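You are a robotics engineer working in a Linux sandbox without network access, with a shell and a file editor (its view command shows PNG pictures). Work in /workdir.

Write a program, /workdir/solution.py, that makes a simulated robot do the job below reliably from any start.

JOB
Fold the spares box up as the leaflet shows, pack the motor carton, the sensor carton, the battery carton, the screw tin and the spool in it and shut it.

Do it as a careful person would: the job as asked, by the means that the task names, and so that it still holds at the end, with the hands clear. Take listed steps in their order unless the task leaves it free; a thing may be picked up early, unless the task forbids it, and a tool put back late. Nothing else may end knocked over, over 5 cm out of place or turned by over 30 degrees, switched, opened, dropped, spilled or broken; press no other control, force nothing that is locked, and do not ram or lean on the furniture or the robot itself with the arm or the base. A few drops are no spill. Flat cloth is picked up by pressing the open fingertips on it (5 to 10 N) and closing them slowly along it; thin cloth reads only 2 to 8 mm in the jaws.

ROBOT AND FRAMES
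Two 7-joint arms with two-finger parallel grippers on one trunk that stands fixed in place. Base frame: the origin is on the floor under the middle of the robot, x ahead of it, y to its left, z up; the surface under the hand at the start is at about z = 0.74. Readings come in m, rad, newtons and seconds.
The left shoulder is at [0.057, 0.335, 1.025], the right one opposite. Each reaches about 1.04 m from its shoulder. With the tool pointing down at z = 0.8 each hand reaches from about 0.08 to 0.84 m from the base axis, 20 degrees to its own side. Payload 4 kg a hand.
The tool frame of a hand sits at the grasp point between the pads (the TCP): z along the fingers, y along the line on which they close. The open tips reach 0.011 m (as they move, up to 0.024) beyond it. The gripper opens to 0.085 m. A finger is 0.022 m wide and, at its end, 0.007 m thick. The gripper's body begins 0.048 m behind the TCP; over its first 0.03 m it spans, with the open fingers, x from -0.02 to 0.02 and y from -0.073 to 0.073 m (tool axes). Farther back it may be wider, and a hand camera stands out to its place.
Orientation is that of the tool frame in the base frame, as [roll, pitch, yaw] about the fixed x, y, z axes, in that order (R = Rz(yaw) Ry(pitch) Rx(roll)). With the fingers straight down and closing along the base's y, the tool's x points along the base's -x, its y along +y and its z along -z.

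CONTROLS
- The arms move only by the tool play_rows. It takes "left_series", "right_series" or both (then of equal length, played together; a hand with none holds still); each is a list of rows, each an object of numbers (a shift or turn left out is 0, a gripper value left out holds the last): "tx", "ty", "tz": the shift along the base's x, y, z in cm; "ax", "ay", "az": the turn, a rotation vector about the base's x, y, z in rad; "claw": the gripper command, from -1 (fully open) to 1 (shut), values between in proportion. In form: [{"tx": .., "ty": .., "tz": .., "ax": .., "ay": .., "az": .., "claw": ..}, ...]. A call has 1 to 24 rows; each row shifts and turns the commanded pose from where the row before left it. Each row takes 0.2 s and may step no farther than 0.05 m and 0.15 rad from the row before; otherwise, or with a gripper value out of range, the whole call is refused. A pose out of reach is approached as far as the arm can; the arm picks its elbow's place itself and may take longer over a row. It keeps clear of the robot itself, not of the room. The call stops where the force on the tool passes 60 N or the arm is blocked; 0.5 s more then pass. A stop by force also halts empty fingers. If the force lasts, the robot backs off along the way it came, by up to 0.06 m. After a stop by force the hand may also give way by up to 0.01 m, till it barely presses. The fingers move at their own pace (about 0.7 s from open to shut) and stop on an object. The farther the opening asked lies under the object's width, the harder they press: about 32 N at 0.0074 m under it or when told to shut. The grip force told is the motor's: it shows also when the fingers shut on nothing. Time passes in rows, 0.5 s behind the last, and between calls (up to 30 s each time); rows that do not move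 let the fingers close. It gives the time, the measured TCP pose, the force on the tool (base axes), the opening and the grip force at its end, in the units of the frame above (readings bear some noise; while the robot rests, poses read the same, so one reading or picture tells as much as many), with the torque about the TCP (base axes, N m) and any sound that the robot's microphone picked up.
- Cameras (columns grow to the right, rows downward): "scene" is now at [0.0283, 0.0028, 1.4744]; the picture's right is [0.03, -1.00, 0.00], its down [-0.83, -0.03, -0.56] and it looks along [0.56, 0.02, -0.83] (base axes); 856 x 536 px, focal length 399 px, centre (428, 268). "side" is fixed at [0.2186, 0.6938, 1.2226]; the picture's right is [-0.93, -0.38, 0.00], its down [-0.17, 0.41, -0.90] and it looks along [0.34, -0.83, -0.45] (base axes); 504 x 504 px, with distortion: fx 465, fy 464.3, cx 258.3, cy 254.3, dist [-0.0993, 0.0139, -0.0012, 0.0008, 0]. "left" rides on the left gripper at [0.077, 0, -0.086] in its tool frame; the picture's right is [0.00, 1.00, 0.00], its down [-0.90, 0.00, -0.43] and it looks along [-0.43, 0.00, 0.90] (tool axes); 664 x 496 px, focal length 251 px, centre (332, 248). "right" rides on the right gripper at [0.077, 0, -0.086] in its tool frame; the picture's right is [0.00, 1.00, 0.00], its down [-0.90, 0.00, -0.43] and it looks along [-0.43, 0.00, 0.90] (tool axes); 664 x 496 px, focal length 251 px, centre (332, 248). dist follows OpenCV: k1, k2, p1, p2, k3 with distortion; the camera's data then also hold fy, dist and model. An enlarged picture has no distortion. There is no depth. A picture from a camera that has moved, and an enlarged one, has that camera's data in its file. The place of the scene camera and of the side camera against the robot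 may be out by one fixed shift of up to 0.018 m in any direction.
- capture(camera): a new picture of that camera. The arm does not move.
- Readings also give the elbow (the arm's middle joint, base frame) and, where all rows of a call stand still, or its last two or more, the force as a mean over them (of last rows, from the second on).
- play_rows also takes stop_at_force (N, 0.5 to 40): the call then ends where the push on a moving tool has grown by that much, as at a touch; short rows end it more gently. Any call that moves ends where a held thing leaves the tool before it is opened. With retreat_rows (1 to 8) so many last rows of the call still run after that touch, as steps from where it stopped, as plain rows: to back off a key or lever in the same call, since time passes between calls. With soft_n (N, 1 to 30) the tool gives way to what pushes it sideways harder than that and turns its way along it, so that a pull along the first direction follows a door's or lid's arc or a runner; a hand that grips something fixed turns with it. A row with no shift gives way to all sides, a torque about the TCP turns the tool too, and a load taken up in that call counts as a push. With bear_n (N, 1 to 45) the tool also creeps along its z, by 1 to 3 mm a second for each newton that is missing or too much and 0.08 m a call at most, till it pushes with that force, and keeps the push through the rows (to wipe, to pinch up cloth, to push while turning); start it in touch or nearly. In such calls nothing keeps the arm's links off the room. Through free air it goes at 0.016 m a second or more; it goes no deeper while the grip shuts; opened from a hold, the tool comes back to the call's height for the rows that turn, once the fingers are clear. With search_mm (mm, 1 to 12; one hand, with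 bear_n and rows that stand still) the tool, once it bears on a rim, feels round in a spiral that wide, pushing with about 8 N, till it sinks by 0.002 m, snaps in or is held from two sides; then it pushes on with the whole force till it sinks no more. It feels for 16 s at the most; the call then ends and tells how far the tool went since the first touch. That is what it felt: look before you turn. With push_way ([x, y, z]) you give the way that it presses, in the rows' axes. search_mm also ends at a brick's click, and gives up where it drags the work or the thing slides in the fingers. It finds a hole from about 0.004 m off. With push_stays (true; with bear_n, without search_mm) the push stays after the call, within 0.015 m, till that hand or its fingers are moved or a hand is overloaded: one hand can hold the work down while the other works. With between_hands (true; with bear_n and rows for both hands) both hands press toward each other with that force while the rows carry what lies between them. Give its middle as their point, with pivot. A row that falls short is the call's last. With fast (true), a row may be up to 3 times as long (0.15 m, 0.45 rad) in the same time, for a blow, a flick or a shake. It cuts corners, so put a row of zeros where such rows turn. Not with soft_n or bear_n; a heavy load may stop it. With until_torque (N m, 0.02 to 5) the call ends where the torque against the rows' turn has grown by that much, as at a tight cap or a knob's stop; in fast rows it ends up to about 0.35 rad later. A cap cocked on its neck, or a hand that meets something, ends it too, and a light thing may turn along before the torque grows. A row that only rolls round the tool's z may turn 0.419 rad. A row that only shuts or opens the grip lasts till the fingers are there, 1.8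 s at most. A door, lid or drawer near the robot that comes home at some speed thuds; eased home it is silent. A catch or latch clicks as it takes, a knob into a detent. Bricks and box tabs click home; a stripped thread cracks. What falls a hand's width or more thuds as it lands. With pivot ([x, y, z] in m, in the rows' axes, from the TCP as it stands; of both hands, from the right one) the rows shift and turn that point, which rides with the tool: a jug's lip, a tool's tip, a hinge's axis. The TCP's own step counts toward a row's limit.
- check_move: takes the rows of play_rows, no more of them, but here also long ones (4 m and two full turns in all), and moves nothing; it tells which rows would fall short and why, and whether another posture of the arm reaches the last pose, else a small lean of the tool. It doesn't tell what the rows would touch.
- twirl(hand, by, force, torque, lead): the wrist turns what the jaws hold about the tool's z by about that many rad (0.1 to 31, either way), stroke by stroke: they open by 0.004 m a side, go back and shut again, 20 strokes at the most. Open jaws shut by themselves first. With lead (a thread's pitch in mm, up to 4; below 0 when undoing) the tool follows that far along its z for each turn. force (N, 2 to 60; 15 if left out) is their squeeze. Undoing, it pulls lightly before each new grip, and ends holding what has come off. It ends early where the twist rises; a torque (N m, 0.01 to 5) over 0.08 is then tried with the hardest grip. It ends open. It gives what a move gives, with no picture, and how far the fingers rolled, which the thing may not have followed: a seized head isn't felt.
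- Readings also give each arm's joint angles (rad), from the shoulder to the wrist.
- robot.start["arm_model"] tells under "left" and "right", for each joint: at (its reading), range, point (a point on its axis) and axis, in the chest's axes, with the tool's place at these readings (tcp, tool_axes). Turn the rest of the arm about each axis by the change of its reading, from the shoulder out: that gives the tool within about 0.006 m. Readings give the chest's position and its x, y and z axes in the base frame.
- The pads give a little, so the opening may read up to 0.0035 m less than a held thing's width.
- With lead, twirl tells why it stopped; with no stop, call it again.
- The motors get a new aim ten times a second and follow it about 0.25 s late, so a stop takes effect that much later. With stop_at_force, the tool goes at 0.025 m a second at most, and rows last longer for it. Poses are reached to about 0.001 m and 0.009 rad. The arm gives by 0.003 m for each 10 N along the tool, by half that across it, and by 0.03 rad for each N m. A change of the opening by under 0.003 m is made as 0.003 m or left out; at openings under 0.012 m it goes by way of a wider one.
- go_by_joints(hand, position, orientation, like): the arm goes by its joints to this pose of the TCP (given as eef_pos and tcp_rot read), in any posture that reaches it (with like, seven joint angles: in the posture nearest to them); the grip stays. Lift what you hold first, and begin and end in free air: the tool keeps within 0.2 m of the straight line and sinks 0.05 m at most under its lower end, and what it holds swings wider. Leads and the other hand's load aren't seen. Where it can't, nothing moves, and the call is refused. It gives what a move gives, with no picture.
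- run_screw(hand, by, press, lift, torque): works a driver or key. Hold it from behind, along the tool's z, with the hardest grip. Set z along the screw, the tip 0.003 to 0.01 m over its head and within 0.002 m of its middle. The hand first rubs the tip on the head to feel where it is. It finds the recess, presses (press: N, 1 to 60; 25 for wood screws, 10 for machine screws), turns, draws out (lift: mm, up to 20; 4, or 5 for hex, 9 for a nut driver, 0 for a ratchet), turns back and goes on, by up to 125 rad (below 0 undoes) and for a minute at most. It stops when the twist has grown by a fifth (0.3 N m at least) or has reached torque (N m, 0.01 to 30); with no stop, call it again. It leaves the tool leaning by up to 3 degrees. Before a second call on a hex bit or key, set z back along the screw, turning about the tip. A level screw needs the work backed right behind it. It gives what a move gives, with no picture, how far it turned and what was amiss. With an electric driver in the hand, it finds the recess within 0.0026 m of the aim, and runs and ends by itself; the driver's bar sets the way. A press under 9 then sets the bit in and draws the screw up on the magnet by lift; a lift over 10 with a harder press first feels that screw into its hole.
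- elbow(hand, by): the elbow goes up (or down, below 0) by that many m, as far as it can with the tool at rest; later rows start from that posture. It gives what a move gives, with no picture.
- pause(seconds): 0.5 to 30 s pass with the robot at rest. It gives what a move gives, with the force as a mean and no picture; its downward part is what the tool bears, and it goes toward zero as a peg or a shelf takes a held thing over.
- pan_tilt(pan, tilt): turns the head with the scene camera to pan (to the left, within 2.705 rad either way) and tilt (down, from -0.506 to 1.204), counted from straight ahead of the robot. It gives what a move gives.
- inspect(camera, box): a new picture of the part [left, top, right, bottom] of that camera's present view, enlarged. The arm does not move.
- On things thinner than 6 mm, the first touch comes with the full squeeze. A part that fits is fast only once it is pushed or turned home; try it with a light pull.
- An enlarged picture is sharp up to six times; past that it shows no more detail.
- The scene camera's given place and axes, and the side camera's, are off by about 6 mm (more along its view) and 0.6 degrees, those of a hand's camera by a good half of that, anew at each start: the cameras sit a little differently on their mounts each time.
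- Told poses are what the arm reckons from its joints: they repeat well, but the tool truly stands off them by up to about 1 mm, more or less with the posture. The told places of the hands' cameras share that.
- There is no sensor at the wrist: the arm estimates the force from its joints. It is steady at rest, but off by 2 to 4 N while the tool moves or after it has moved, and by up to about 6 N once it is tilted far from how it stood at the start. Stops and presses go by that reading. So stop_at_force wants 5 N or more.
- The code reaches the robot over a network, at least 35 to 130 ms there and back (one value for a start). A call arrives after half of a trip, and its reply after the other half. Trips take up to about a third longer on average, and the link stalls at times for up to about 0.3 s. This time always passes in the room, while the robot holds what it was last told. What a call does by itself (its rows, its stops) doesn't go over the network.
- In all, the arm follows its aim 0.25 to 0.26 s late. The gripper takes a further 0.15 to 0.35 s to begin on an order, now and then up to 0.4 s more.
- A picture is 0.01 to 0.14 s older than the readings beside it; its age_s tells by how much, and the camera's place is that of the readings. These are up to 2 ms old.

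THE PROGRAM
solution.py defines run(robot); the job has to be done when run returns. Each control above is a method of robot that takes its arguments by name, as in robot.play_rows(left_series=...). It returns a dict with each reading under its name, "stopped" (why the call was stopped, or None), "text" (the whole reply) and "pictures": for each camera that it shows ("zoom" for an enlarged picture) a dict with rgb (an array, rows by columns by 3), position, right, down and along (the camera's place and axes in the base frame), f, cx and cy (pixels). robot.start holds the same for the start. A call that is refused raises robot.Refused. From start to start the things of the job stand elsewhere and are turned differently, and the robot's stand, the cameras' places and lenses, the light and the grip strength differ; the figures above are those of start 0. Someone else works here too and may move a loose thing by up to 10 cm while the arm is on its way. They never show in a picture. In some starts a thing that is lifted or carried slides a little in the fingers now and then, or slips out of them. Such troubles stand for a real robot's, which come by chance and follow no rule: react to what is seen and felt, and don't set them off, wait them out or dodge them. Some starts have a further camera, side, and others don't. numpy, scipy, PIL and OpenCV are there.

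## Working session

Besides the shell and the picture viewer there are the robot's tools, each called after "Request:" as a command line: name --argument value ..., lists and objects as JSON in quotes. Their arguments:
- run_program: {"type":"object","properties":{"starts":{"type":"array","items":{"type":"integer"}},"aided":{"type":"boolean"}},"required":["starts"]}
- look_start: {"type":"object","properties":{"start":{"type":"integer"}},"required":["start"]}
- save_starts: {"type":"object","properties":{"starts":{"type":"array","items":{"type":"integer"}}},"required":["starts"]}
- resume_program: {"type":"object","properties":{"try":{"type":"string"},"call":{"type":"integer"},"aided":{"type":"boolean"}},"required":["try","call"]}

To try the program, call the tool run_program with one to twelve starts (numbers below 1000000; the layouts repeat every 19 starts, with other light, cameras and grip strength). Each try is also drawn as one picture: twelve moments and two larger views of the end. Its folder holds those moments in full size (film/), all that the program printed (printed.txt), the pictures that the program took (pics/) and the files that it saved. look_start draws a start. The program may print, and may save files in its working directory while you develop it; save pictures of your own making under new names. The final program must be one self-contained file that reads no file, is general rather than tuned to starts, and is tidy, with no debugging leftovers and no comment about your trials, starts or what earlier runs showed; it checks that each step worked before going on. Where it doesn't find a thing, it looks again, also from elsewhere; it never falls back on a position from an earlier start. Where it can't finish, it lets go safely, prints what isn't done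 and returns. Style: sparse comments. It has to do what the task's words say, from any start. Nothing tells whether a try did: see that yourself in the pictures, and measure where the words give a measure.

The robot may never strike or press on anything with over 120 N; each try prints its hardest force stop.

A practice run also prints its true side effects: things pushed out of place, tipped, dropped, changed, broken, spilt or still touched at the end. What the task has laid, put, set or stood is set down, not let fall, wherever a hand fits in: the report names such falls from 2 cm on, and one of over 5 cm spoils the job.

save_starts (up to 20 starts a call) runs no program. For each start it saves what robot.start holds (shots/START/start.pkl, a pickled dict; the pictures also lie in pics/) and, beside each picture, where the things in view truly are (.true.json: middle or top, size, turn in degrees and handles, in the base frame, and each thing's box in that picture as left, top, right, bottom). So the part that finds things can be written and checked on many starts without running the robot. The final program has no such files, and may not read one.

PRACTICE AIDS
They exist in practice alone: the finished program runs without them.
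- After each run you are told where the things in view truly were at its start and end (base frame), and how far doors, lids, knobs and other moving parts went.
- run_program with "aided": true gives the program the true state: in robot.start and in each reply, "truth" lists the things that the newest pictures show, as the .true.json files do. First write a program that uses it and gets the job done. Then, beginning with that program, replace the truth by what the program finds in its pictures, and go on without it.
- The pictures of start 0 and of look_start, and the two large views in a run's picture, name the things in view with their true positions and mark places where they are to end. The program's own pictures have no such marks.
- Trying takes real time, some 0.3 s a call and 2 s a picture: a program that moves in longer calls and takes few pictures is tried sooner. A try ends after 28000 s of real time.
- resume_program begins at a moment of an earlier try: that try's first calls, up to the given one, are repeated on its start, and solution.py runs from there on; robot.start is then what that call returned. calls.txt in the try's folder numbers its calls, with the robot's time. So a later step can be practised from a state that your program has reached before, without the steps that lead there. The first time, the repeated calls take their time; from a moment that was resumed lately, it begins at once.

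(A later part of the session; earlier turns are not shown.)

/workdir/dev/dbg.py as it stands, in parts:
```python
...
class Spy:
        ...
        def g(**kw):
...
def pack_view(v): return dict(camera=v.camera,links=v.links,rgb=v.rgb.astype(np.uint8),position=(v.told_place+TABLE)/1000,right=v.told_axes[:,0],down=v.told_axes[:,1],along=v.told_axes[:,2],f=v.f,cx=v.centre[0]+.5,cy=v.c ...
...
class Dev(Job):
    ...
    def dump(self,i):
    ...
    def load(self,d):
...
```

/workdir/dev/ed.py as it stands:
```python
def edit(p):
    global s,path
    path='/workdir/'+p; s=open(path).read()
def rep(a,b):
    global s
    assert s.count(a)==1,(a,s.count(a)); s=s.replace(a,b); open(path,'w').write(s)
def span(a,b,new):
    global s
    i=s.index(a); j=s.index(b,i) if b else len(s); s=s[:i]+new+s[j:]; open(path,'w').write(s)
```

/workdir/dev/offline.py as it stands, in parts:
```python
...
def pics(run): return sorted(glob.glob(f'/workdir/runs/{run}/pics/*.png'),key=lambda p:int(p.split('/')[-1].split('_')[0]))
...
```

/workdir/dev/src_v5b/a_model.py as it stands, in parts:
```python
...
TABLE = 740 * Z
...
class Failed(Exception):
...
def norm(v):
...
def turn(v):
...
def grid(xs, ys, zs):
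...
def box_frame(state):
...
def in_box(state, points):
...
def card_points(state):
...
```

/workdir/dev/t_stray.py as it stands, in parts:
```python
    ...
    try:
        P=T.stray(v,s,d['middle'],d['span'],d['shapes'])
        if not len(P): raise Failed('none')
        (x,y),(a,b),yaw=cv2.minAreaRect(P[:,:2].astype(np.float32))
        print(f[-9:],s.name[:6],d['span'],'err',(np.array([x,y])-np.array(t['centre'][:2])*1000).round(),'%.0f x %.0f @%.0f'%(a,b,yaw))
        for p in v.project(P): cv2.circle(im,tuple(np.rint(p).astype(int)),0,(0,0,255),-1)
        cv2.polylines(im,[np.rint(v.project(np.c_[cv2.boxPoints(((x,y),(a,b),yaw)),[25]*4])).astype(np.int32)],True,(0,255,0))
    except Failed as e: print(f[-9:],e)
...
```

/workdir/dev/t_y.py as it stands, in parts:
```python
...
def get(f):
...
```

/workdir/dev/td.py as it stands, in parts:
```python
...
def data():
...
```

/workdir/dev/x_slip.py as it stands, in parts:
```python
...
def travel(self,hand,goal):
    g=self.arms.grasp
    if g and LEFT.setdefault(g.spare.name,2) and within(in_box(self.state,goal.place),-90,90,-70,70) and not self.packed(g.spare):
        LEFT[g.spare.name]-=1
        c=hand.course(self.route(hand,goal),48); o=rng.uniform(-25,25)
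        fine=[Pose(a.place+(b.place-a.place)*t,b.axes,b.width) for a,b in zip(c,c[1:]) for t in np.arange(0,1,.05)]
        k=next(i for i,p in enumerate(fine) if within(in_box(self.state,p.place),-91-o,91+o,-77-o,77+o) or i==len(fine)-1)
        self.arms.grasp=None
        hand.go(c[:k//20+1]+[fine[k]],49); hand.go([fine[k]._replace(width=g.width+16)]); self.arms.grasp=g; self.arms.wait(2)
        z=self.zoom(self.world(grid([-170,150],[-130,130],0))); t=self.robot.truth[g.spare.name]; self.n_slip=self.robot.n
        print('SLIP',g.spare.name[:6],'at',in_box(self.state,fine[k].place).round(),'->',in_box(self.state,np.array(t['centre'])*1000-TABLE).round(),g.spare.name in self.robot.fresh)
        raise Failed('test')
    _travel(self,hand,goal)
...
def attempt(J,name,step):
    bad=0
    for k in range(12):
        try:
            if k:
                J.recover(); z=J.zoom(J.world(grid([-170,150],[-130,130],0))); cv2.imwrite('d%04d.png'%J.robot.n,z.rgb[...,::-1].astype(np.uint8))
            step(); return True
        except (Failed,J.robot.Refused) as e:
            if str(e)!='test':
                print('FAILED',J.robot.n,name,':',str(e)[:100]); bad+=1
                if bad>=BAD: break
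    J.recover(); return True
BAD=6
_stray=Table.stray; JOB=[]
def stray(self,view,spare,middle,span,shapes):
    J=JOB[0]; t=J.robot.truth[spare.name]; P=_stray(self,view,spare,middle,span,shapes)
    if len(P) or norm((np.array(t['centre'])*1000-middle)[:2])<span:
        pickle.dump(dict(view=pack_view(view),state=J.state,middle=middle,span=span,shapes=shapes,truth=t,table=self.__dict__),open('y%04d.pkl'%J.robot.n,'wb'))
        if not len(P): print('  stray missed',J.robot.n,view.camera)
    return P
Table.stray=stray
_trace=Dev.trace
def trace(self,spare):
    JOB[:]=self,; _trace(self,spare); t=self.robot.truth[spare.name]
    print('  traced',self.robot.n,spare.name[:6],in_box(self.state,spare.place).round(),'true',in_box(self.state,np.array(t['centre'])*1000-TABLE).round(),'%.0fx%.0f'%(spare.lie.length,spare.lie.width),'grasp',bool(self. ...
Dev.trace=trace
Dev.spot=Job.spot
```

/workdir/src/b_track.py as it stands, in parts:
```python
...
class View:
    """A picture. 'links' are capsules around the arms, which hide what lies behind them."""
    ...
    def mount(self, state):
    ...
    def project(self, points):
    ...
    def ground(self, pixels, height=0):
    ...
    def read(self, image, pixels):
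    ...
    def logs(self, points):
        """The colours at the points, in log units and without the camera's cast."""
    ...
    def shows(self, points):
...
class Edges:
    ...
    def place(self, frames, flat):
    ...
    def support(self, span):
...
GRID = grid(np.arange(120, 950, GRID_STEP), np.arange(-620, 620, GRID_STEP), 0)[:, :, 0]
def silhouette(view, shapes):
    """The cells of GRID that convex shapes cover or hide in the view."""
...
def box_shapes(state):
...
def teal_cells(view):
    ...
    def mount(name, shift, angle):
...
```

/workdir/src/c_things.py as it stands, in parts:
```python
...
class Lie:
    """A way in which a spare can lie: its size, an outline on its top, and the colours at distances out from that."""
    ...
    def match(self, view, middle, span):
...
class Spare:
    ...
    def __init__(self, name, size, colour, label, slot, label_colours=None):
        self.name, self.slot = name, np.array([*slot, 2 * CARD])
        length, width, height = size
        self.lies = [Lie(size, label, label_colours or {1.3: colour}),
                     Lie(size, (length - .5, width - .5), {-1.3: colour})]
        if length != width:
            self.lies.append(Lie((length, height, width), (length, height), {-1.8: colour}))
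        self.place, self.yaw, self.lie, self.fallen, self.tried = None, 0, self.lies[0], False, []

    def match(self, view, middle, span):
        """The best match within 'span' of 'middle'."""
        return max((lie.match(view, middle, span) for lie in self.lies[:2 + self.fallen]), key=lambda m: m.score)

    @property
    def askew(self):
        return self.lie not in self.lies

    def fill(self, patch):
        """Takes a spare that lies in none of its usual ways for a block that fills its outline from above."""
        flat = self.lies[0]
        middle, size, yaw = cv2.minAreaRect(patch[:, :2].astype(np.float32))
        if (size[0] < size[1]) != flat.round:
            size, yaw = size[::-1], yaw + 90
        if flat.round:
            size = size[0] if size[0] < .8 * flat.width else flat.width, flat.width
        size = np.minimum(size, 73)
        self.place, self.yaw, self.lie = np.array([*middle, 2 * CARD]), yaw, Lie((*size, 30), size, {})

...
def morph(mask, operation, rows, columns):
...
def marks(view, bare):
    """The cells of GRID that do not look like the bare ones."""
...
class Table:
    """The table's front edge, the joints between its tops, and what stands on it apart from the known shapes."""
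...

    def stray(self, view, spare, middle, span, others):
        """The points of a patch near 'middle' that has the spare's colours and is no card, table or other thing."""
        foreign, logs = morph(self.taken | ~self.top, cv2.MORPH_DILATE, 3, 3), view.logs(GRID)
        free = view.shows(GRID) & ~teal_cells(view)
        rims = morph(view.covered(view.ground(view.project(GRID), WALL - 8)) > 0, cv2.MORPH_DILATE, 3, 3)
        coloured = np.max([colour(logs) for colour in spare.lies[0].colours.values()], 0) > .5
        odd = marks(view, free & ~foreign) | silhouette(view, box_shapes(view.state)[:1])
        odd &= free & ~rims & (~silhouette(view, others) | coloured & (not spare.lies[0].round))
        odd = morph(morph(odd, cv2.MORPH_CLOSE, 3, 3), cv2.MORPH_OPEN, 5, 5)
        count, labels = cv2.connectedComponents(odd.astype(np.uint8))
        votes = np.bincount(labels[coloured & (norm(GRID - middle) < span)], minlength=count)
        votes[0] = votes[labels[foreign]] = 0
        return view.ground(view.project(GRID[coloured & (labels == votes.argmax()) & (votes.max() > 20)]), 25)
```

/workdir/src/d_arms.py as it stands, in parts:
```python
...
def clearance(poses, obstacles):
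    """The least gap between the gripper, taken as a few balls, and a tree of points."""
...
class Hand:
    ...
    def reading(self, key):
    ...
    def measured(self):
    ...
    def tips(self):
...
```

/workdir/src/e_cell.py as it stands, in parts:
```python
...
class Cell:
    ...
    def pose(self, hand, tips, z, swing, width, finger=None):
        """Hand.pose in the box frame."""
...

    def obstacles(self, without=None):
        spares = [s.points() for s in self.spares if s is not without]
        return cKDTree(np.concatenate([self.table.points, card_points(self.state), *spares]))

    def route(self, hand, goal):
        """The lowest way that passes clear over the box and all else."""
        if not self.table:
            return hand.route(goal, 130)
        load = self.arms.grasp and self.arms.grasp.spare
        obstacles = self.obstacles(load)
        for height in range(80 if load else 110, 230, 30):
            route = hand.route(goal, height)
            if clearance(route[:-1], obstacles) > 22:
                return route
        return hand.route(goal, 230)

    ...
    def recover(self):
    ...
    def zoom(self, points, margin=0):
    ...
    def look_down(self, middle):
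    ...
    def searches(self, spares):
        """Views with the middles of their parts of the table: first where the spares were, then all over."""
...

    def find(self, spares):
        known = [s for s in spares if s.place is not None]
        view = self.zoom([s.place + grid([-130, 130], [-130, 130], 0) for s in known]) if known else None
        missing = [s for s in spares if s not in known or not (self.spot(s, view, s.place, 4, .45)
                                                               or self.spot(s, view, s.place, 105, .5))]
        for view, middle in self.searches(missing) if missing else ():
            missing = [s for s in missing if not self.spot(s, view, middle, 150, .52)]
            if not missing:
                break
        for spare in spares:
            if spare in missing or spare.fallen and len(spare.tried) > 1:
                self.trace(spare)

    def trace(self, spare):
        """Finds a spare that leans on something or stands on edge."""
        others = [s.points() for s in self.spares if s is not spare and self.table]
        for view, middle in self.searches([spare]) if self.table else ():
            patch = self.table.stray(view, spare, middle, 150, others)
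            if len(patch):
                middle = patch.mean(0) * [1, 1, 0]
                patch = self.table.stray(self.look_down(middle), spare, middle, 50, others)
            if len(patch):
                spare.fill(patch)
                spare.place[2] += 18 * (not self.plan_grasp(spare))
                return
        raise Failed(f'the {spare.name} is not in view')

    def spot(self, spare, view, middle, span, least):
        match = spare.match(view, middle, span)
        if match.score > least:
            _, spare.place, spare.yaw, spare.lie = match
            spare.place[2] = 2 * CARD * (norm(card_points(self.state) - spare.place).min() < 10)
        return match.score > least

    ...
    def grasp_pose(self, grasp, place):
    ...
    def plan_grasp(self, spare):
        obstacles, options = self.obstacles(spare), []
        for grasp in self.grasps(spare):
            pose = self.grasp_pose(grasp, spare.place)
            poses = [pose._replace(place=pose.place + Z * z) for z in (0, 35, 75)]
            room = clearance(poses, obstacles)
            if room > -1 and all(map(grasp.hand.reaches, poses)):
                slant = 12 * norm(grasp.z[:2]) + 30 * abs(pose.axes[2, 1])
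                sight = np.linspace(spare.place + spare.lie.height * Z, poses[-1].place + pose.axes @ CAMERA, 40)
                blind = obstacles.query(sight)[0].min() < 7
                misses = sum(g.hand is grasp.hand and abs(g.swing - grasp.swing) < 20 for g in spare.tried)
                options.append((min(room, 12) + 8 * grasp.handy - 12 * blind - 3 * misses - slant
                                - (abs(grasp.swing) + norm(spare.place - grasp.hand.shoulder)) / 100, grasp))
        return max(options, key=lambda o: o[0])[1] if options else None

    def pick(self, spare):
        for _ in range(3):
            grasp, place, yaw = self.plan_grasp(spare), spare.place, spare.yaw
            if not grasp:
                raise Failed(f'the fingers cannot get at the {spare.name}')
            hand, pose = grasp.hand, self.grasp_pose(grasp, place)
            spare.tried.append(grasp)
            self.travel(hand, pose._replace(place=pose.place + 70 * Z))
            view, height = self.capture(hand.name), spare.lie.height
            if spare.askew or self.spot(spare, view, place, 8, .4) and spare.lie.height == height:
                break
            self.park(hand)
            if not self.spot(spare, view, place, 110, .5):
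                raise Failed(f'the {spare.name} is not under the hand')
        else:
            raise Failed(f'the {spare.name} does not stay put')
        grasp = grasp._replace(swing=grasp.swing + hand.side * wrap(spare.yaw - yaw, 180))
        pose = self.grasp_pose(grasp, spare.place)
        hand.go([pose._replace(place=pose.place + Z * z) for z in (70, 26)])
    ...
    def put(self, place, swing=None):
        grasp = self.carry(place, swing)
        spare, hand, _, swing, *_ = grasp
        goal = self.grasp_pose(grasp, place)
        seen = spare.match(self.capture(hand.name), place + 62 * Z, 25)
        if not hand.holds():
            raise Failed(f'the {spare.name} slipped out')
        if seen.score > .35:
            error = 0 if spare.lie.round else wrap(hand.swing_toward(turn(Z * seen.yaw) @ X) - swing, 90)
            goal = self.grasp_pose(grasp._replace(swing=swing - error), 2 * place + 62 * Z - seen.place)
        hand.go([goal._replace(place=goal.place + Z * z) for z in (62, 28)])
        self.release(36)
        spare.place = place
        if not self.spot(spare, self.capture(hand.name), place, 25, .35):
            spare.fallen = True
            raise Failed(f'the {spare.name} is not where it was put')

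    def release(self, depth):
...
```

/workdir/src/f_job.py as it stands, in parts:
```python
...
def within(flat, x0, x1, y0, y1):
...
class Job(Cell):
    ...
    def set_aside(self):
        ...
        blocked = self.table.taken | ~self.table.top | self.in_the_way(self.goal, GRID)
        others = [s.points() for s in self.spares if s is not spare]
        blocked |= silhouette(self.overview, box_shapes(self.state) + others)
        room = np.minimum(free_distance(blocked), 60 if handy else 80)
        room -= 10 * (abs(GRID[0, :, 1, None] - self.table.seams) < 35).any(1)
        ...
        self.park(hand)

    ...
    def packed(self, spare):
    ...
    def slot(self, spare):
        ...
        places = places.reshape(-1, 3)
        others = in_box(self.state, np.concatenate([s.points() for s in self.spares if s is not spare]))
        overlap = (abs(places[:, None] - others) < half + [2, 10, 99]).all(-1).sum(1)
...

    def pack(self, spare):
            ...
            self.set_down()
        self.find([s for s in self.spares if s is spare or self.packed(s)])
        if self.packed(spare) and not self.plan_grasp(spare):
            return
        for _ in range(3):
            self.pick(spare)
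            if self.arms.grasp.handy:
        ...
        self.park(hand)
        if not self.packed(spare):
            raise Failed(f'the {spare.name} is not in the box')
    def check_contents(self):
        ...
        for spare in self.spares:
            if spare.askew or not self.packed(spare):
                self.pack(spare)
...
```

View /workdir/pics/m.png

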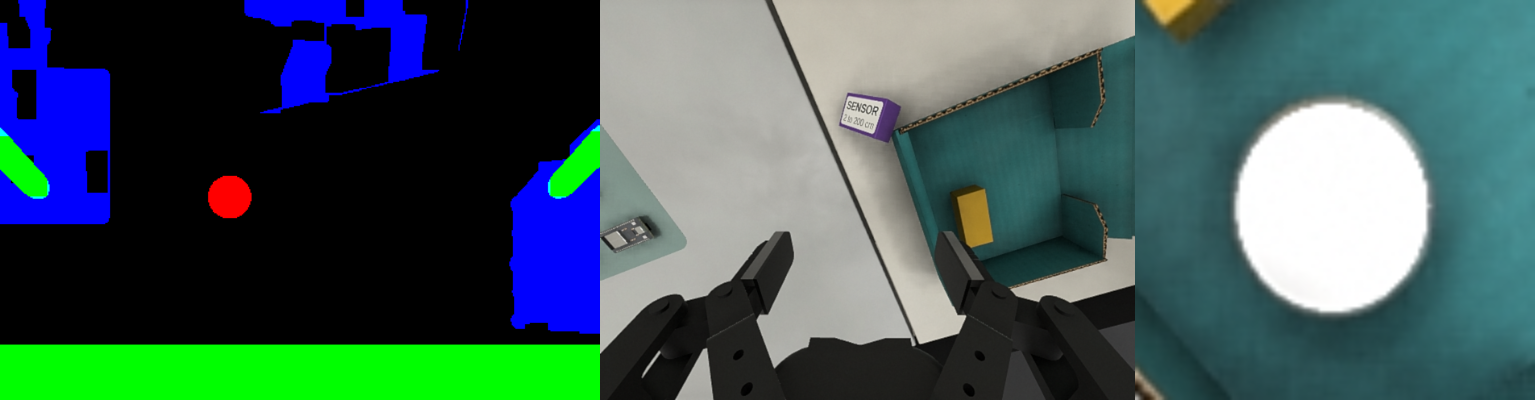

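```bash
cd /workdir; python3 - <<'E'
exec(open('/workdir/dev/ed.py').read())
edit('src/c_things.py')
span("    def stray(self",None,'''    def stray(self, view, spare, middle, span, others):
        """The rectangle round the largest patch near 'middle' that has the spare's colour and is no other thing."""
        card, foreign = box_shapes(view.state), morph(self.taken | ~self.top, cv2.MORPH_DILATE, 3, 3)
        borders = silhouette(view, [panel[[i - 1, i]] for panel in card for i in range(len(panel))])
        free = view.shows(GRID) & ~teal_cells(view) & ~morph(borders, cv2.MORPH_DILATE, 3, 3)
        colour = next(iter(spare.lies[0].colours.values()))
        odd = free & (colour(view.logs(GRID)) > .5)
        if colour is silver:
            odd &= (marks(view, free & ~foreign) | silhouette(view, card)) & ~silhouette(view, others)
        odd = morph(morph(odd, cv2.MORPH_CLOSE, 13, 13), cv2.MORPH_OPEN, 5, 5)
        count, labels = cv2.connectedComponents(odd.astype(np.uint8))
        for patch in sorted((labels == k for k in range(1, count)), key=np.sum, reverse=True):
            points = view.ground(view.project(GRID[patch]), 25)
            rectangle = cv2.minAreaRect(points[:, :2].astype(np.float32))
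            if 22 < max(rectangle[1]) < 90 and norm(points - middle).min() < span and not foreign[patch].any():
                return rectangle
        return None
''')
span("    def fill(self","        if (size[0] <",'''    def fill(self, middle, size, yaw):
        """Takes a spare that lies in none of its usual ways for a block that fills its outline from above."""
        flat = self.lies[0]
''')
edit('src/e_cell.py')
span("    def find(self","    def spot(",'''    def find(self, spares):
        known = [s for s in spares if s.place is not None and not s.doubtful]
        view = self.zoom([s.place + grid([-130, 130], [-130, 130], 0) for s in known]) if known else None
        missing = [s for s in spares if s not in known or not (self.spot(s, view, s.place, 4, .45)
                                                               or self.spot(s, view, s.place, 105, .5))]
        for view, middle in self.searches(missing) if missing else ():
            missing = [s for s in missing if not self.seek(s, view, middle)]
            if not missing:
                break
        if missing:
            raise Failed(f'the {missing[0].name} is not in view')

    def seek(self, spare, view, middle, span=150):
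        """After a fall, a spare may lean on something or stand on edge: then its outline from above has to do."""
        if not spare.doubtful and self.spot(spare, view, middle, span, .52):
            return True
        if not any(s.fallen for s in self.spares):
            return False
        outline = self.table.stray(view, spare, middle, span, [s.points() for s in self.spares if s is not spare])
        if outline and span > 40:
            middle = np.array([*outline[0], 0])
            return self.seek(spare, self.look_down(middle), middle, 40)
        if outline:
            spare.fill(*outline)
            spare.place[2] += 18 * (not self.plan_grasp(spare))
        return bool(outline)

''')
rep("            room = clearance(poses, obstacles)\n","            room = clearance([*poses, pose._replace(width=grasp.width - 8)], obstacles)\n")
rep("""        self.release(36)
        spare.place = place
""","""        spare.place = place
        self.release(36)
""")
edit('src/c_things.py')
rep('''    def fill(self''','''    @property
    def doubtful(self):
        return self.fallen and len(self.tried) > 0

    def fill(self''')
edit('src/f_job.py')
rep("if spare.askew or not self.packed(spare):","if not self.packed(spare):")
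edit('dev/t_stray.py')
span("        P=T.stray","        print(f[-9:],s.name","        R=T.stray(v,s,d['middle'],d['span'],d['shapes'])\n        if not R: raise Failed('none')\n        (x,y),(a,b),yaw=R\n")
rep("        for p in v.project(P): cv2.circle(im,tuple(np.rint(p).astype(int)),0,(0,0,255),-1)\n","")
E
python3 dev/t_stray.py runs/062_start31/y{0428,0635,0639,0743,0747,0800,1142,1146}.pkl runs/085_start31/y{0410,0877,0881,0997,1001,1131,1257,1261,1305,1309,1655,1659,1860,1864}.pkl 2>&1 | tail -24
cat > dev/t_tin.py <<'E'
exec(open('/workdir/dev/t_y.py').read().split("if __name__")[0])
d,v,T,s,c=get('runs/085_start31/y1135.pkl')
V=[v]+[load(p).mount(d['state']) for p in pics('085_start31') if 1085<int(p.split('/')[-1].split('_')[0])<1098]
for v in V:
    if v.shows(c+17*Z): print(v.camera,int(v.f),['%.2f'%Lie((38,38,17),(D,D),{-1.3:silver}).match(v,c+3*Z,12).score for D in (34,35,36,37.5,39,40,41)])
E
python3 dev/t_tin.py
```

```text
y0428.pkl sensor 130 err [-1. -1.] 53 x 31 @0
y0635.pkl batter 130 err [-4.  3.] 49 x 58 @0
y0639.pkl batter 50 err [-5. -2.] 49 x 49 @0
y0743.pkl screw  130 err [-1.  1.] 16 x 29 @0
y0747.pkl screw  50 err [-1.  1.] 29 x 16 @90
y0800.pkl screw  130 err [-1.  1.] 15 x 29 @0
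y1142.pkl spool 130 err [-2.  1.] 33 x 15 @45
y1146.pkl spool 50 err [-1.  0.] 34 x 16 @45
y0410.pkl sensor 150 err [-3. -5.] 39 x 32 @56
y0877.pkl batter 150 err [-1.  2.] 36 x 55 @86
y0881.pkl batter 50 err [-2.  1.] 55 x 35 @0
y0997.pkl batter 150 err [-2.  1.] 38 x 58 @82
y1001.pkl batter 50 err [-2.  1.] 37 x 57 @82
y1131.pkl screw  150 err [ -32. -170.] 69 x 42 @84
y1257.pkl spool 150 err [-0. -0.] 35 x 38 @90
y1261.pkl spool 50 err [3. 1.] 33 x 38 @90
y1305.pkl batter 150 err [-1. -0.] 33 x 54 @82
y1309.pkl batter 50 err [-1.  0.] 33 x 54 @82
y1655.pkl spool 150 err [ 3. -2.] 31 x 24 @90
y1659.pkl none
y1860.pkl none
y1864.pkl none
right 251 ['0.72', '0.85', '0.71', '0.31', '0.21', '0.17', '0.16']
left 251 ['0.00', '-0.00', '0.00', '0.00', '0.00', '0.00', '0.00']
scene 1348 ['0.00', '-0.00', '0.00', '0.00', '0.00', '0.00', '0.00']
scene 1540 ['0.00', '0.00', '0.00', '0.00', '0.00', '0.00', '0.00']
```

```bash
cd /workdir; cat > dev/t_tin.py <<'E'
exec(open('/workdir/dev/t_y.py').read().split("if __name__")[0])
d,v,T,s,c=get('runs/085_start31/y1135.pkl')
c0=box_frame(d['state']); c0=c0[1]+c0[0]@[-45,34,0]
for p in pics('085_start31'):
    n=int(p.split('/')[-1].split('_')[0])
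    if 1068<n<1112:
        v=load(p).mount(d['state'])
        for q in (c0,c):
            R=[Lie((38,38,17),(D,D),{-1.3:silver}).match(v,q+3*Z,12).score for D in (34,35,35.5,36,37.5)]
            if max(R)>.2: print(n,v.camera,int(v.f),np.round(R,2))
for f in glob.glob('runs/054_start*/data.pkl'):
    D=pickle.load(open(f,'rb'))
    for e in D['D']:
        if e['kind']=='screw tin':
            t=e['truth']['screw tin']; v=View(e['view']['camera'],e['view']).mount({'tipped':0,**D['state']}); q=np.array(t['centre'])*[1000,1000,0]
            print(f[5:16],v.camera,t.get('tilt'),np.round([Lie((38,38,17),(k,k),{-1.3:silver}).match(v,q,12).score for k in (34,35,35.5,36,37.5)],2))
E
python3 dev/t_tin.py
```

```text
054_start16 scene 180 [0.47 0.38 0.39 0.46 0.47]
054_start16 right 180 [0.61 0.58 0.55 0.5  0.41]
054_start13 scene 0 [0.49 0.49 0.43 0.43 0.37]
054_start13 right 0 [0.43 0.55 0.65 0.73 0.69]
054_start8/ scene 90 [0.18 0.17 0.18 0.19 0.2 ]
054_start8/ right 90 [0.33 0.31 0.3  0.33 0.31]
054_start11 scene 180 [0.52 0.55 0.6  0.73 0.73]
054_start11 right 180 [0.49 0.6  0.65 0.73 0.84]
054_start4/ scene 0 [0.56 0.58 0.59 0.54 0.5 ]
054_start4/ right 0 [0.58 0.7  0.71 0.7  0.49]
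```

```bash
cd /workdir; python3 - <<'E'
exec(open('/workdir/dev/ed.py').read())
edit('src/c_things.py')
span("        self.lies = [Lie(size, label","        self.place, self.yaw, self.lie, self.fallen","""        self.lies = [Lie(size, label, label_colours or {1.3: colour}),
                     Lie(size, (length - .5, width - .5), {-1.3: colour}),
                     Lie(size, (length - 3, width - 3), {-1.3: colour}) if length == width else
                     Lie((length, height, width), (length, height), {-1.8: colour})]
""")
span("        for patch in sorted(","                return rectangle","""        patches = [GRID[labels == k] for k in range(1, count) if not foreign[labels == k].any()]
        for patch in sorted(patches, key=lambda p: norm(p - middle).min()):
            points = view.ground(view.project(patch), 25)
            rectangle = cv2.minAreaRect(points[:, :2].astype(np.float32))
            if 22 < max(rectangle[1]) < 1.45 * spare.lies[0].length and norm(points - middle).min() < span:
""")
rep("""        odd = morph(morph(odd, cv2.MORPH_CLOSE, 13, 13), cv2.MORPH_OPEN, 5, 5)
        count, labels = cv2.connectedComponents(odd.astype(np.uint8))
""","""        odd = morph(morph(odd, cv2.MORPH_CLOSE, 13, 13), cv2.MORPH_OPEN, 5, 5)
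        count, labels = cv2.connectedComponents(odd.astype(np.uint8))
""")
edit('dev/x_slip.py')
span("_stray=Table.stray",None,'''_stray=Table.stray; JOB=[]
def stray(self,view,spare,middle,span,shapes):
    J=JOB[0]; t=J.robot.truth[spare.name]; P=_stray(self,view,spare,middle,span,shapes)
    if P or norm((np.array(t['centre'])*1000-middle)[:2])<span:
        pickle.dump(dict(view=pack_view(view),state=J.state,middle=middle,span=span,shapes=shapes,truth=t,table=self.__dict__),open('y%04d.pkl'%J.robot.n,'wb'))
        if not P: print('  stray missed',J.robot.n,view.camera,span)
    return P
Table.stray=stray
_seek=Dev.seek
def seek(self,spare,view,middle,span=150):
    JOB[:]=self,; r=_seek(self,spare,view,middle,span); t=self.robot.truth[spare.name]
    if r and span==40: print('  traced',self.robot.n,spare.name[:6],in_box(self.state,spare.place).round(),'true',in_box(self.state,np.array(t['centre'])*1000-TABLE).round(),'%.0fx%.0f'%(spare.lie.length,spare.lie.width),'askew',spare.askew,'grasp',bool(self.plan_grasp(spare)))
    return r
Dev.seek=seek
Dev.spot=Job.spot
Dev.refine=Job.refine
''')
rep("LEFT.setdefault(g.spare.name,2) and within(in_box(self.state,goal.place),-90,90,-70,70) and not self.packed(g.spare)","LEFT.setdefault(g.spare.name,1) and within(in_box(self.state,goal.place),-90,90,-70,70) and not self.packed(g.spare)")
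rep("o=rng.uniform(-25,25)","o=rng.uniform(-45,20)")
rep("    J.recover(); return True\nBAD=6","    return False\nBAD=4")
E
python3 dev/t_stray.py runs/062_start31/y{0743,0747,1142,1146}.pkl runs/085_start31/y{0410,1131,1135}.pkl | tail; sed s/@SEED@/1/ dev/x_slip.py > dev/x.py; python3 build.py resume=057_start31:14 extra=dev/x.py last=19; for r in 057_start28 057_start29 057_start32 057_start34 057_start35 056_start20; do python3 -c "
import pickle;d=pickle.load(open('runs/$r/state14.pkl','rb'));print('$r',d['n'],d['F'],sorted(k for k in d['extra']),round(d['state']['x']),round(d['state']['y']))"; done
```

```text
y0743.pkl screw  130 err [-1.  1.] 16 x 29 @0
y0747.pkl screw  50 err [-1.  1.] 29 x 16 @90
y1142.pkl spool 130 err [-2.  1.] 33 x 15 @45
y1146.pkl spool 50 err [-1.  0.] 34 x 16 @45
y0410.pkl sensor 150 err [-3. -5.] 39 x 32 @56
y1131.pkl screw  150 err [-2. -0.] 31 x 31 @0
y1135.pkl screw  50 err [-1. -1.] 31 x 31 @90
resume 057_start31 call 317
057_start28 317 left ['goal', 'unsure'] 442 49
057_start29 352 left ['goal', 'unsure'] 498 50
057_start32 334 left ['goal', 'unsure'] 427 47
057_start34 336 left ['goal', 'unsure'] 443 58
057_start35 344 left ['goal', 'unsure'] 427 -2
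056_start20 333 right ['goal', 'unsure'] 426 -18
```

Request:
resume_program --try "057_start31" --call 317 --aided true

```text
start 31: the program ran to its end; ended at 1293 s after 284 calls; force stops 0; side effects: kit battery was dropped, not set down; battery carton was let fall 6 cm into its place; picture: runs/086_start31/film.png
truly, at the start (base frame, m): spares box middle [0.431, -0.111, 0.741], turned -169.0 degrees; motor carton middle [0.636, 0.09, 0.75], turned 80.0 degrees; spares box inside top [0.431, -0.112, 0.743], turned -169.0 degrees; sensor carton middle [0.502, 0.135, 0.749], turned -91.0 degrees; battery carton middle [0.673, -0.168, 0.748], turned -94.0 degrees; screw tin middle [0.626, -0.261, 0.748], turned -158.0 degrees; spool middle [0.636, -0.082, 0.749], turned 170.0 degrees; spares box lid middle [0.467, -0.304, 0.741], turned to 0.0 degrees (shut 90.0, open 0.0); spares box back wall middle [0.449, -0.21, 0.741], turned to -0.0 degrees (shut 90.0, open 0.0); spares box left lid wing middle [0.571, -0.287, 0.741], turned to 0.0 degrees (shut 90.0, open 0.0); spares box right lid wing middle [0.364, -0.326, 0.741], turned to 0.0 degrees (shut 90.0, open 0.0); spares box lid flap middle [0.484, -0.393, 0.741], turned to 0.0 degrees (shut 90.0, open 0.0); contact cleaner bottle middle [0.525, -0.458, 0.79], turned -90.0 degrees; spares box left back ear middle [0.563, -0.188, 0.741], turned to 0.0 degrees (shut 90.0, open 0.0); glue remover bottle middle [0.465, -0.458, 0.777], turned -90.0 degrees; spares box left front ear middle [0.525, 0.011, 0.741], turned to -0.0 degrees (shut 90.0, open 0.0)
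truly, at the end (base frame, m): spares box middle [0.43, 0.05, 0.741], turned 180.0 degrees; motor carton middle [0.422, 0.076, 0.757], turned -2.0 degrees; spares box inside top [0.43, 0.048, 0.743], turned 180.0 degrees; sensor carton middle [0.477, 0.019, 0.752], turned -2.0 degrees; battery carton middle [0.489, 0.022, 0.769], turned -6.0 degrees; screw tin middle [0.626, -0.261, 0.748], turned -158.0 degrees; spool middle [0.636, -0.082, 0.749], turned 170.0 degrees; alcohol bottle middle [0.403, -0.458, 0.786], turned -90.0 degrees; glue remover bottle middle [0.465, -0.458, 0.777], turned -90.0 degrees; flux bottle middle [0.342, -0.458, 0.772], turned -90.0 degrees; contact cleaner bottle middle [0.525, -0.458, 0.79], turned -90.0 degrees; lens fluid bottle middle [0.285, -0.458, 0.781], turned -90.0 degrees; main controller module middle [0.525, 0.447, 0.746], turned -90.0 degrees; spares box lid flap middle [0.428, -0.164, 0.89], turned to 58.2 degrees (shut 90.0, open 0.0); motor driver module middle [0.587, 0.46, 0.75], turned -90.0 degrees; cleaning caddy middle [0.37, -0.65, 0.754], turned -90.0 degrees
truly, parts that move: spares box lid turns from 90 (shut) to 0 (open) degrees: 0 at the start, 0 to 0.2 on the way, 0.2 at the end; spares box back wall turns from 90 (shut) to 0 (open) degrees: -0 at the start, -0 to 43.1 on the way, 42.4 at the end; spares box left lid wing turns from 90 (shut) to 0 (open) degrees: 0 at the start, 0 to 98 on the way, 98 at the end; spares box right lid wing turns from 90 (shut) to 0 (open) degrees: 0 at the start, 0 to 99.8 on the way, 99.7 at the end; spares box lid flap turns from 90 (shut) to 0 (open) degrees: 0 at the start, 0 to 58.2 on the way, 58.2 at the end; spares box left back ear turns from 90 (shut) to 0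 (open) degrees: 0 at the start, 0 to 86.5 on the way, 86.4 at the end; spares box left front ear turns from 90 (shut) to 0 (open) degrees: -0 at the start, -0 to 89.6 on the way, 89.6 at the end; spares box left side turns from 90 (shut) to 0 (open) degrees: 89.6 at the start, 89.6 to 89.6 on the way, 89.6 at the end
SLIP motor  at [-79. -34. 104.] -> [-53. -41.  36.] True
  traced 343 motor  [-51. -42.   3.] true [-53. -40.  36.] 62x20 askew False grasp True
SLIP sensor at [-96. -93. 104.] -> [-128. -143.    9.] True
SLIP batter at [-55.  23. 104.] -> [-60.  27.  29.] True
  stray missed 422 left 150
  stray missed 430 left 40
  stray missed 452 left 40
FAILED 460 pack the battery carton : the sensor carton is not in view
  stray missed 469 left 150
  stray missed 477 left 40
  stray missed 499 left 40
FAILED 507 pack the battery carton : the sensor carton is not in view
  stray missed 516 left 150
  stray missed 524 left 40
  stray missed 546 left 40
FAILED 554 pack the battery carton : the sensor carton is not in view
  stray missed 563 left 150
  stray missed 571 left 40
  stray missed 593 left 40
FAILED 601 pack the battery carton : the sensor carton is not in view
tight 461l7 508l7 508r7 555l7 555r7
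14:317 15:362 16:399
END 16 call 601 x=430 y=50 ya=180 li=0 ba=42 wi-=98 wi+=100 fl=58 be-=86 fe-=90 fe+=90 in=87 to=92 fr=89 si+=90 si-=90 be+=87
```

```bash
cd /workdir; python3 - <<'E'
exec(open('/workdir/dev/ed.py').read())
edit('src/e_cell.py')
span("    def find(self","        for view, middle in self.searches(missing)",'''    def glance(self, spares):
        """Looks for the spares about where they were, and tells which are not there."""
        known = [s for s in spares if s.place is not None and not s.doubtful]
        view = self.zoom([s.place + grid([-130, 130], [-130, 130], 0) for s in known]) if known else None
        return [s for s in spares if s not in known or not (self.spot(s, view, s.place, 4, .45)
                                                            or self.spot(s, view, s.place, 105, .5))]

    def find(self, spares):
        missing = self.glance(spares)
''')
rep("""            if not grasp:
                raise Failed(f'the fingers cannot get at the {spare.name}')
            hand, pose = grasp.hand, self.grasp_pose(grasp, place)
            spare.tried.append(grasp)
""","""            spare.tried.append(grasp)
            if not grasp:
                raise Failed(f'the fingers cannot get at the {spare.name}')
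            hand, pose = grasp.hand, self.grasp_pose(grasp, place)
""")
rep("abs(g.swing - grasp.swing) < 20 for g in spare.tried)","abs(g.swing - grasp.swing) < 20 for g in spare.tried if g)")
edit('src/f_job.py')
span("        self.find([s for s in self.spares if s is spare","        for _ in range(3):\n            self.pick","""        self.glance([s for s in self.spares if s is not spare and self.packed(s)])
        self.find([spare])
        if self.packed(spare) and len(spare.tried) > 3:
            spare.tried = []
            return
""")
E
cp -r src dev/src_v6a
python3 build.py resume=057_start31:14 extra=dev/x.py last=19
```

```text
resume 057_start31 call 317
```

Request:
resume_program --try "057_start31" --call 317 --aided true

```text
start 31: the program ran to its end; ended at 1020 s after 198 calls; force stops 0; side effects: kit battery was dropped, not set down; battery carton was let fall 7 cm into its place; picture: runs/087_start31/film.png
truly, at the start (base frame, m): spares box middle [0.431, -0.111, 0.741], turned -169.0 degrees; motor carton middle [0.636, 0.09, 0.75], turned 80.0 degrees; spares box inside top [0.431, -0.112, 0.743], turned -169.0 degrees; sensor carton middle [0.502, 0.135, 0.749], turned -91.0 degrees; battery carton middle [0.673, -0.168, 0.748], turned -94.0 degrees; screw tin middle [0.626, -0.261, 0.748], turned -158.0 degrees; spool middle [0.636, -0.082, 0.749], turned 170.0 degrees; spares box lid middle [0.467, -0.304, 0.741], turned to 0.0 degrees (shut 90.0, open 0.0); spares box back wall middle [0.449, -0.21, 0.741], turned to -0.0 degrees (shut 90.0, open 0.0); spares box left lid wing middle [0.571, -0.287, 0.741], turned to 0.0 degrees (shut 90.0, open 0.0); spares box right lid wing middle [0.364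, -0.326, 0.741], turned to 0.0 degrees (shut 90.0, open 0.0); spares box lid flap middle [0.484, -0.393, 0.741], turned to 0.0 degrees (shut 90.0, open 0.0); contact cleaner bottle middle [0.525, -0.458, 0.79], turned -90.0 degrees; spares box left back ear middle [0.563, -0.188, 0.741], turned to 0.0 degrees (shut 90.0, open 0.0); glue remover bottle middle [0.465, -0.458, 0.777], turned -90.0 degrees; spares box left front ear middle [0.525, 0.011, 0.741], turned to -0.0 degrees (shut 90.0, open 0.0)
truly, at the end (base frame, m): spares box middle [0.43, 0.05, 0.741], turned 179.0 degrees; motor carton middle [0.394, 0.076, 0.753], turned 180.0 degrees; spares box inside top [0.429, 0.048, 0.743], turned 179.0 degrees; sensor carton middle [0.475, 0.02, 0.758], turned 179.0 degrees; battery carton middle [0.484, 0.063, 0.751], turned 1.0 degrees; screw tin middle [0.626, -0.261, 0.748], turned -158.0 degrees; spool middle [0.636, -0.082, 0.749], turned 170.0 degrees; spares box left side middle [0.521, 0.049, 0.766], turned to 89.6 degrees (shut 90.0, open 0.0); spares box wall top middle [0.43, 0.123, 0.789], turned to 92.2 degrees (shut 90.0, open 0.0); spares box inner wall middle [0.43, 0.119, 0.766], turned to 86.9 degrees (shut 90.0, open 0.0); spares box front wall middle [0.43, 0.126, 0.766], turned to 89.4 degrees (shut 90.0, open 0.0); spares box left back ear middle [0.494, -0.026, 0.766], turned to 86.4 degrees (shut 90.0, open 0.0); spares box back wall middle [0.429, -0.045, 0.758], turned to 42.4 degrees (shut 90.0, open 0.0); spares box right side middle [0.338, 0.05, 0.766], turned to 89.6 degrees (shut 90.0, open 0.0); spares box right back ear middle [0.364, -0.024, 0.766], turned to 87.2 degrees (shut 90.0, open 0.0); spares box left lid wing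 middle [0.512, -0.106, 0.838], turned to 98.0 degrees (shut 90.0, open 0.0)
truly, parts that move: spares box lid turns from 90 (shut) to 0 (open) degrees: 0 at the start, 0 to 0.2 on the way, 0.2 at the end; spares box back wall turns from 90 (shut) to 0 (open) degrees: -0 at the start, -0 to 43.1 on the way, 42.4 at the end; spares box left lid wing turns from 90 (shut) to 0 (open) degrees: 0 at the start, 0 to 98 on the way, 98 at the end; spares box right lid wing turns from 90 (shut) to 0 (open) degrees: 0 at the start, 0 to 0 on the way, 0 at the end; spares box lid flap turns from 90 (shut) to 0 (open) degrees: 0 at the start, 0 to 58.2 on the way, 58.2 at the end; spares box left back ear turns from 90 (shut) to 0 (open) degrees: 0 at the start, 0 to 86.5 on the way, 86.4 at the end; spares box left front ear turns from 90 (shut) to 0 (open) degrees: -0 at the start, -0 to 89.6 on the way, 89.6 at the end; spares box left side turns from 90 (shut) to 0 (open) degrees: 89.6 at the start, 89.6 to 89.6 on the way, 89.6 at the end
SLIP motor  at [-79. -35. 104.] -> [-10. -12.  13.] True
SLIP sensor at [-96. -94. 104.] -> [ -73. -108.   15.] True
SLIP batter at [-54. -15. 104.] -> [-55. -13.  11.] True
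FAILED 431 pack the battery carton : the fingers cannot get at the battery carton
  traced 444 batter [-53. -14.  21.] true [-55. -13.  11.] 53x33 askew True grasp True
FAILED 458 pack the battery carton : the battery carton is not in the fingers
  traced 472 batter [-53. -14.  21.] true [-55. -13.  11.] 53x33 askew True grasp True
FAILED 486 pack the battery carton : the battery carton is not in the fingers
  traced 501 batter [-53. -14.  21.] true [-55. -13.  11.] 53x33 askew True grasp True
FAILED 515 pack the battery carton : the battery carton is not in the fingers
tight
14:317 15:354 16:410
END 16 call 515 x=430 y=50 ya=179 li=0 ba=42 wi-=98 wi+=100 fl=58 be-=86 fe-=90 fe+=90 in=87 to=92 fr=89 si+=90 si-=90 be+=87
```

```bash
cd /workdir; python3 - <<'E'
exec(open('/workdir/dev/ed.py').read())
edit('src/e_cell.py')
rep("""            spare.place[2] += 18 * (not self.plan_grasp(spare))
""","""            if not self.plan_grasp(spare):
                spare.place[2] = max(spare.place[2], self.support(spare))
""")
rep("    def route(self, hand, goal):",'''    def support(self, spare):
        """The height of any other spare that lies under this one."""
        points = np.concatenate(self.others(spare))
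        flat = abs((points - spare.place) @ turn(Z * spare.yaw))
        return points[(flat[:, 0] < spare.lie.length / 2 - 4) & (flat[:, 1] < spare.lie.width / 2 - 4), 2].max(initial=0)

    def route(self, hand, goal):''')
rep("""    def obstacles(self, without=None):
        spares = [s.points() for s in self.spares if s is not without]
        return cKDTree(np.concatenate([self.table.points, card_points(self.state), *spares]))
""","""    def others(self, spare):
        return [s.points() for s in self.spares if s is not spare]

    def obstacles(self, without):
        return cKDTree(np.concatenate([self.table.points, card_points(self.state), *self.others(without)]))
""")
rep("span, [s.points() for s in self.spares if s is not spare])","span, self.others(spare))")
rep("""        return points[(flat[:, 0] < spare.lie.length / 2 - 4) & (flat[:, 1] < spare.lie.width / 2 - 4), 2].max(initial=0)
""","""        under = (flat[:, 0] < spare.lie.length / 2 - 4) & (flat[:, 1] < spare.lie.width / 2 - 4)
        return points[under, 2].max(initial=0)
""")
edit('src/f_job.py')
rep("if self.packed(spare) and len(spare.tried) > 3:","if self.packed(spare) and (len(spare.tried) > 3 or not (self.plan_grasp(spare) or self.support(spare))):")
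rep("""        others = [s.points() for s in self.spares if s is not spare]
        blocked |= silhouette(self.overview, box_shapes(self.state) + others)
""","""        blocked |= silhouette(self.overview, box_shapes(self.state) + self.others(spare))
""")
rep("np.concatenate([s.points() for s in self.spares if s is not spare]))","np.concatenate(self.others(spare)))")
edit('dev/x_slip.py')
rep("BAD=4","BAD=5")
E
sed s/@SEED@/1/ dev/x_slip.py > dev/x.py; python3 build.py resume=057_start31:14 extra=dev/x.py
```

```text
resume 057_start31 call 317
```

Request:
resume_program --try "057_start31" --call 317 --aided true

```text
start 31: the program ran to its end; ended at 1140 s after 252 calls; force stops 0; side effects: kit battery was dropped, not set down; battery carton was let fall 7 cm into its place; picture: runs/088_start31/film.png
truly, at the start (base frame, m): spares box middle [0.431, -0.111, 0.741], turned -169.0 degrees; motor carton middle [0.636, 0.09, 0.75], turned 80.0 degrees; spares box inside top [0.431, -0.112, 0.743], turned -169.0 degrees; sensor carton middle [0.502, 0.135, 0.749], turned -91.0 degrees; battery carton middle [0.673, -0.168, 0.748], turned -94.0 degrees; screw tin middle [0.626, -0.261, 0.748], turned -158.0 degrees; spool middle [0.636, -0.082, 0.749], turned 170.0 degrees; spares box lid middle [0.467, -0.304, 0.741], turned to 0.0 degrees (shut 90.0, open 0.0); spares box back wall middle [0.449, -0.21, 0.741], turned to -0.0 degrees (shut 90.0, open 0.0); spares box left lid wing middle [0.571, -0.287, 0.741], turned to 0.0 degrees (shut 90.0, open 0.0); spares box right lid wing middle [0.364, -0.326, 0.741], turned to 0.0 degrees (shut 90.0, open 0.0); spares box lid flap middle [0.484, -0.393, 0.741], turned to 0.0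 degrees (shut 90.0, open 0.0); contact cleaner bottle middle [0.525, -0.458, 0.79], turned -90.0 degrees; spares box left back ear middle [0.563, -0.188, 0.741], turned to 0.0 degrees (shut 90.0, open 0.0); glue remover bottle middle [0.465, -0.458, 0.777], turned -90.0 degrees; spares box left front ear middle [0.525, 0.011, 0.741], turned to -0.0 degrees (shut 90.0, open 0.0)
truly, at the end (base frame, m): spares box middle [0.431, 0.053, 0.741], turned 179.0 degrees; motor carton middle [0.423, 0.08, 0.757], turned -1.0 degrees; spares box inside top [0.431, 0.052, 0.743], turned 179.0 degrees; sensor carton middle [0.477, 0.022, 0.752], turned 1.0 degrees; battery carton middle [0.482, 0.056, 0.751], turned 0.0 degrees; screw tin middle [0.376, 0.027, 0.751], turned -156.0 degrees; spool middle [0.422, 0.013, 0.752], turned 111.0 degrees; alcohol bottle middle [0.403, -0.458, 0.786], turned -90.0 degrees; glue remover bottle middle [0.465, -0.458, 0.777], turned -90.0 degrees; flux bottle middle [0.342, -0.458, 0.772], turned -90.0 degrees; contact cleaner bottle middle [0.525, -0.458, 0.79], turned -90.0 degrees; lens fluid bottle middle [0.285, -0.458, 0.781], turned -90.0 degrees; main controller module middle [0.525, 0.447, 0.746], turned -90.0 degrees; motor driver module middle [0.587, 0.46, 0.75], turned -90.0 degrees; cleaning caddy middle [0.37, -0.65, 0.754], turned -90.0 degrees; spares box wall top middle [0.431, 0.127, 0.789], turned to 92.2 degrees (shut 90.0, open 0.0)
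truly, parts that move: spares box lid turns from 90 (shut) to 0 (open) degrees: 0 at the start, 0 to 92.5 on the way, 92.5 at the end; spares box back wall turns from 90 (shut) to 0 (open) degrees: -0 at the start, -0 to 90.5 on the way, 87.4 at the end; spares box left lid wing turns from 90 (shut) to 0 (open) degrees: 0 at the start, 0 to 98 on the way, 98 at the end; spares box right lid wing turns from 90 (shut) to 0 (open) degrees: 0 at the start, 0 to 99.7 on the way, 99.7 at the end; spares box lid flap turns from 90 (shut) to 0 (open) degrees: 0 at the start, 0 to 106.6 on the way, 87.1 at the end; spares box left back ear turns from 90 (shut) to 0 (open) degrees: 0 at the start, 0 to 90.1 on the way, 89.4 at the end; spares box left front ear turns from 90 (shut) to 0 (open) degrees: -0 at the start, -0 to 89.6 on the way, 89.6 at the end; spares box left side turns from 90 (shut) to 0 (open) degrees: 89.6 at the start, 89.5 to 89.6 on the way, 89.5 at the end
SLIP motor  at [-79. -34. 104.] -> [-57. -41.  36.] True
  traced 343 motor  [-55. -44.   3.] true [-57. -41.  36.] 62x20 askew False grasp True
SLIP sensor at [-96. -93. 104.] -> [ -81. -155.    9.] True
SLIP batter at [-55.  23. 104.] -> [-52.  -3.  11.] True
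SLIP screw  at [-107.   36.  103.] -> [-129.   28.    8.] True
FAILED 472 pack the spool : the spool is not in the fingers
SLIP spool at [-65.  39. 103.] -> [-68.  37.  30.] True
  traced 505 spool [-67.  37.  21.] true [-68.  37.  30.] 31x42 askew True grasp True
tight 567l7
14:317 15:362 16:401 17:422 18:462 19:543 20:545
END 21 call 569 x=431 y=53 ya=179 li=92 ba=87 wi-=98 wi+=100 fl=87 be-=89 fe-=90 fe+=90 in=87 to=92 fr=89 si+=90 si-=90 be+=89
```

```bash
cd /workdir; cp -r src dev/src_v6b; python3 - <<'E'
exec(open('/workdir/dev/ed.py').read())
edit('dev/x_slip.py')
rep("print('FAILED',J.robot.n,name,':',str(e)[:100]); bad+=1","print('FAILED',J.robot.n,name,':',str(e)[:100],*['w%.1f/%.1f f%.1f'%(h.measured().width,h.aim.width,h.reading('finger_force')) for h in J.arms.hands if 'in the fingers' in str(e) and h.tips()[2]<50]); bad+=1")
rep("o=rng.uniform(-45,20)","o=rng.uniform(-30,20)")
E
sed s/@SEED@/2/ dev/x_slip.py > dev/x.py; python3 build.py resume=056_start20:14 extra=dev/x.py; sed -n 140,156p runs/088_start31/calls.txt | tr '\n' ';'; ls runs/088_start31/pics/*.png | tail -42 | head -16 | xargs -n1 basename | tr '\n' ' '
```

```text
resume 056_start20 call 333
140 279.2 s inspect;141 282.0 s play_rows;142 283.2 s play_rows;143 286.4 s play_rows;144 295.0 s pause;145 297.0 s play_rows;146 298.1 s play_rows;147 298.9 s play_rows;148 302.5 s play_rows;149 302.6 s inspect;150 304.3 s inspect;151 304.5 s inspect;152 310.6 s play_rows;153 313.9 s play_rows;154 314.7 s play_rows;155 316.8 s play_rows;156 318.8 s play_rows;478_zoom.png 482_right.png 490_zoom.png 493_zoom.png 494_zoom.png 495_zoom.png 496_zoom.png 497_zoom.png 500_left.png 505_zoom.png 508_left.png 516_left.png 518_zoom.png 519_zoom.png 520_zoom.png 523_right.png 
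```

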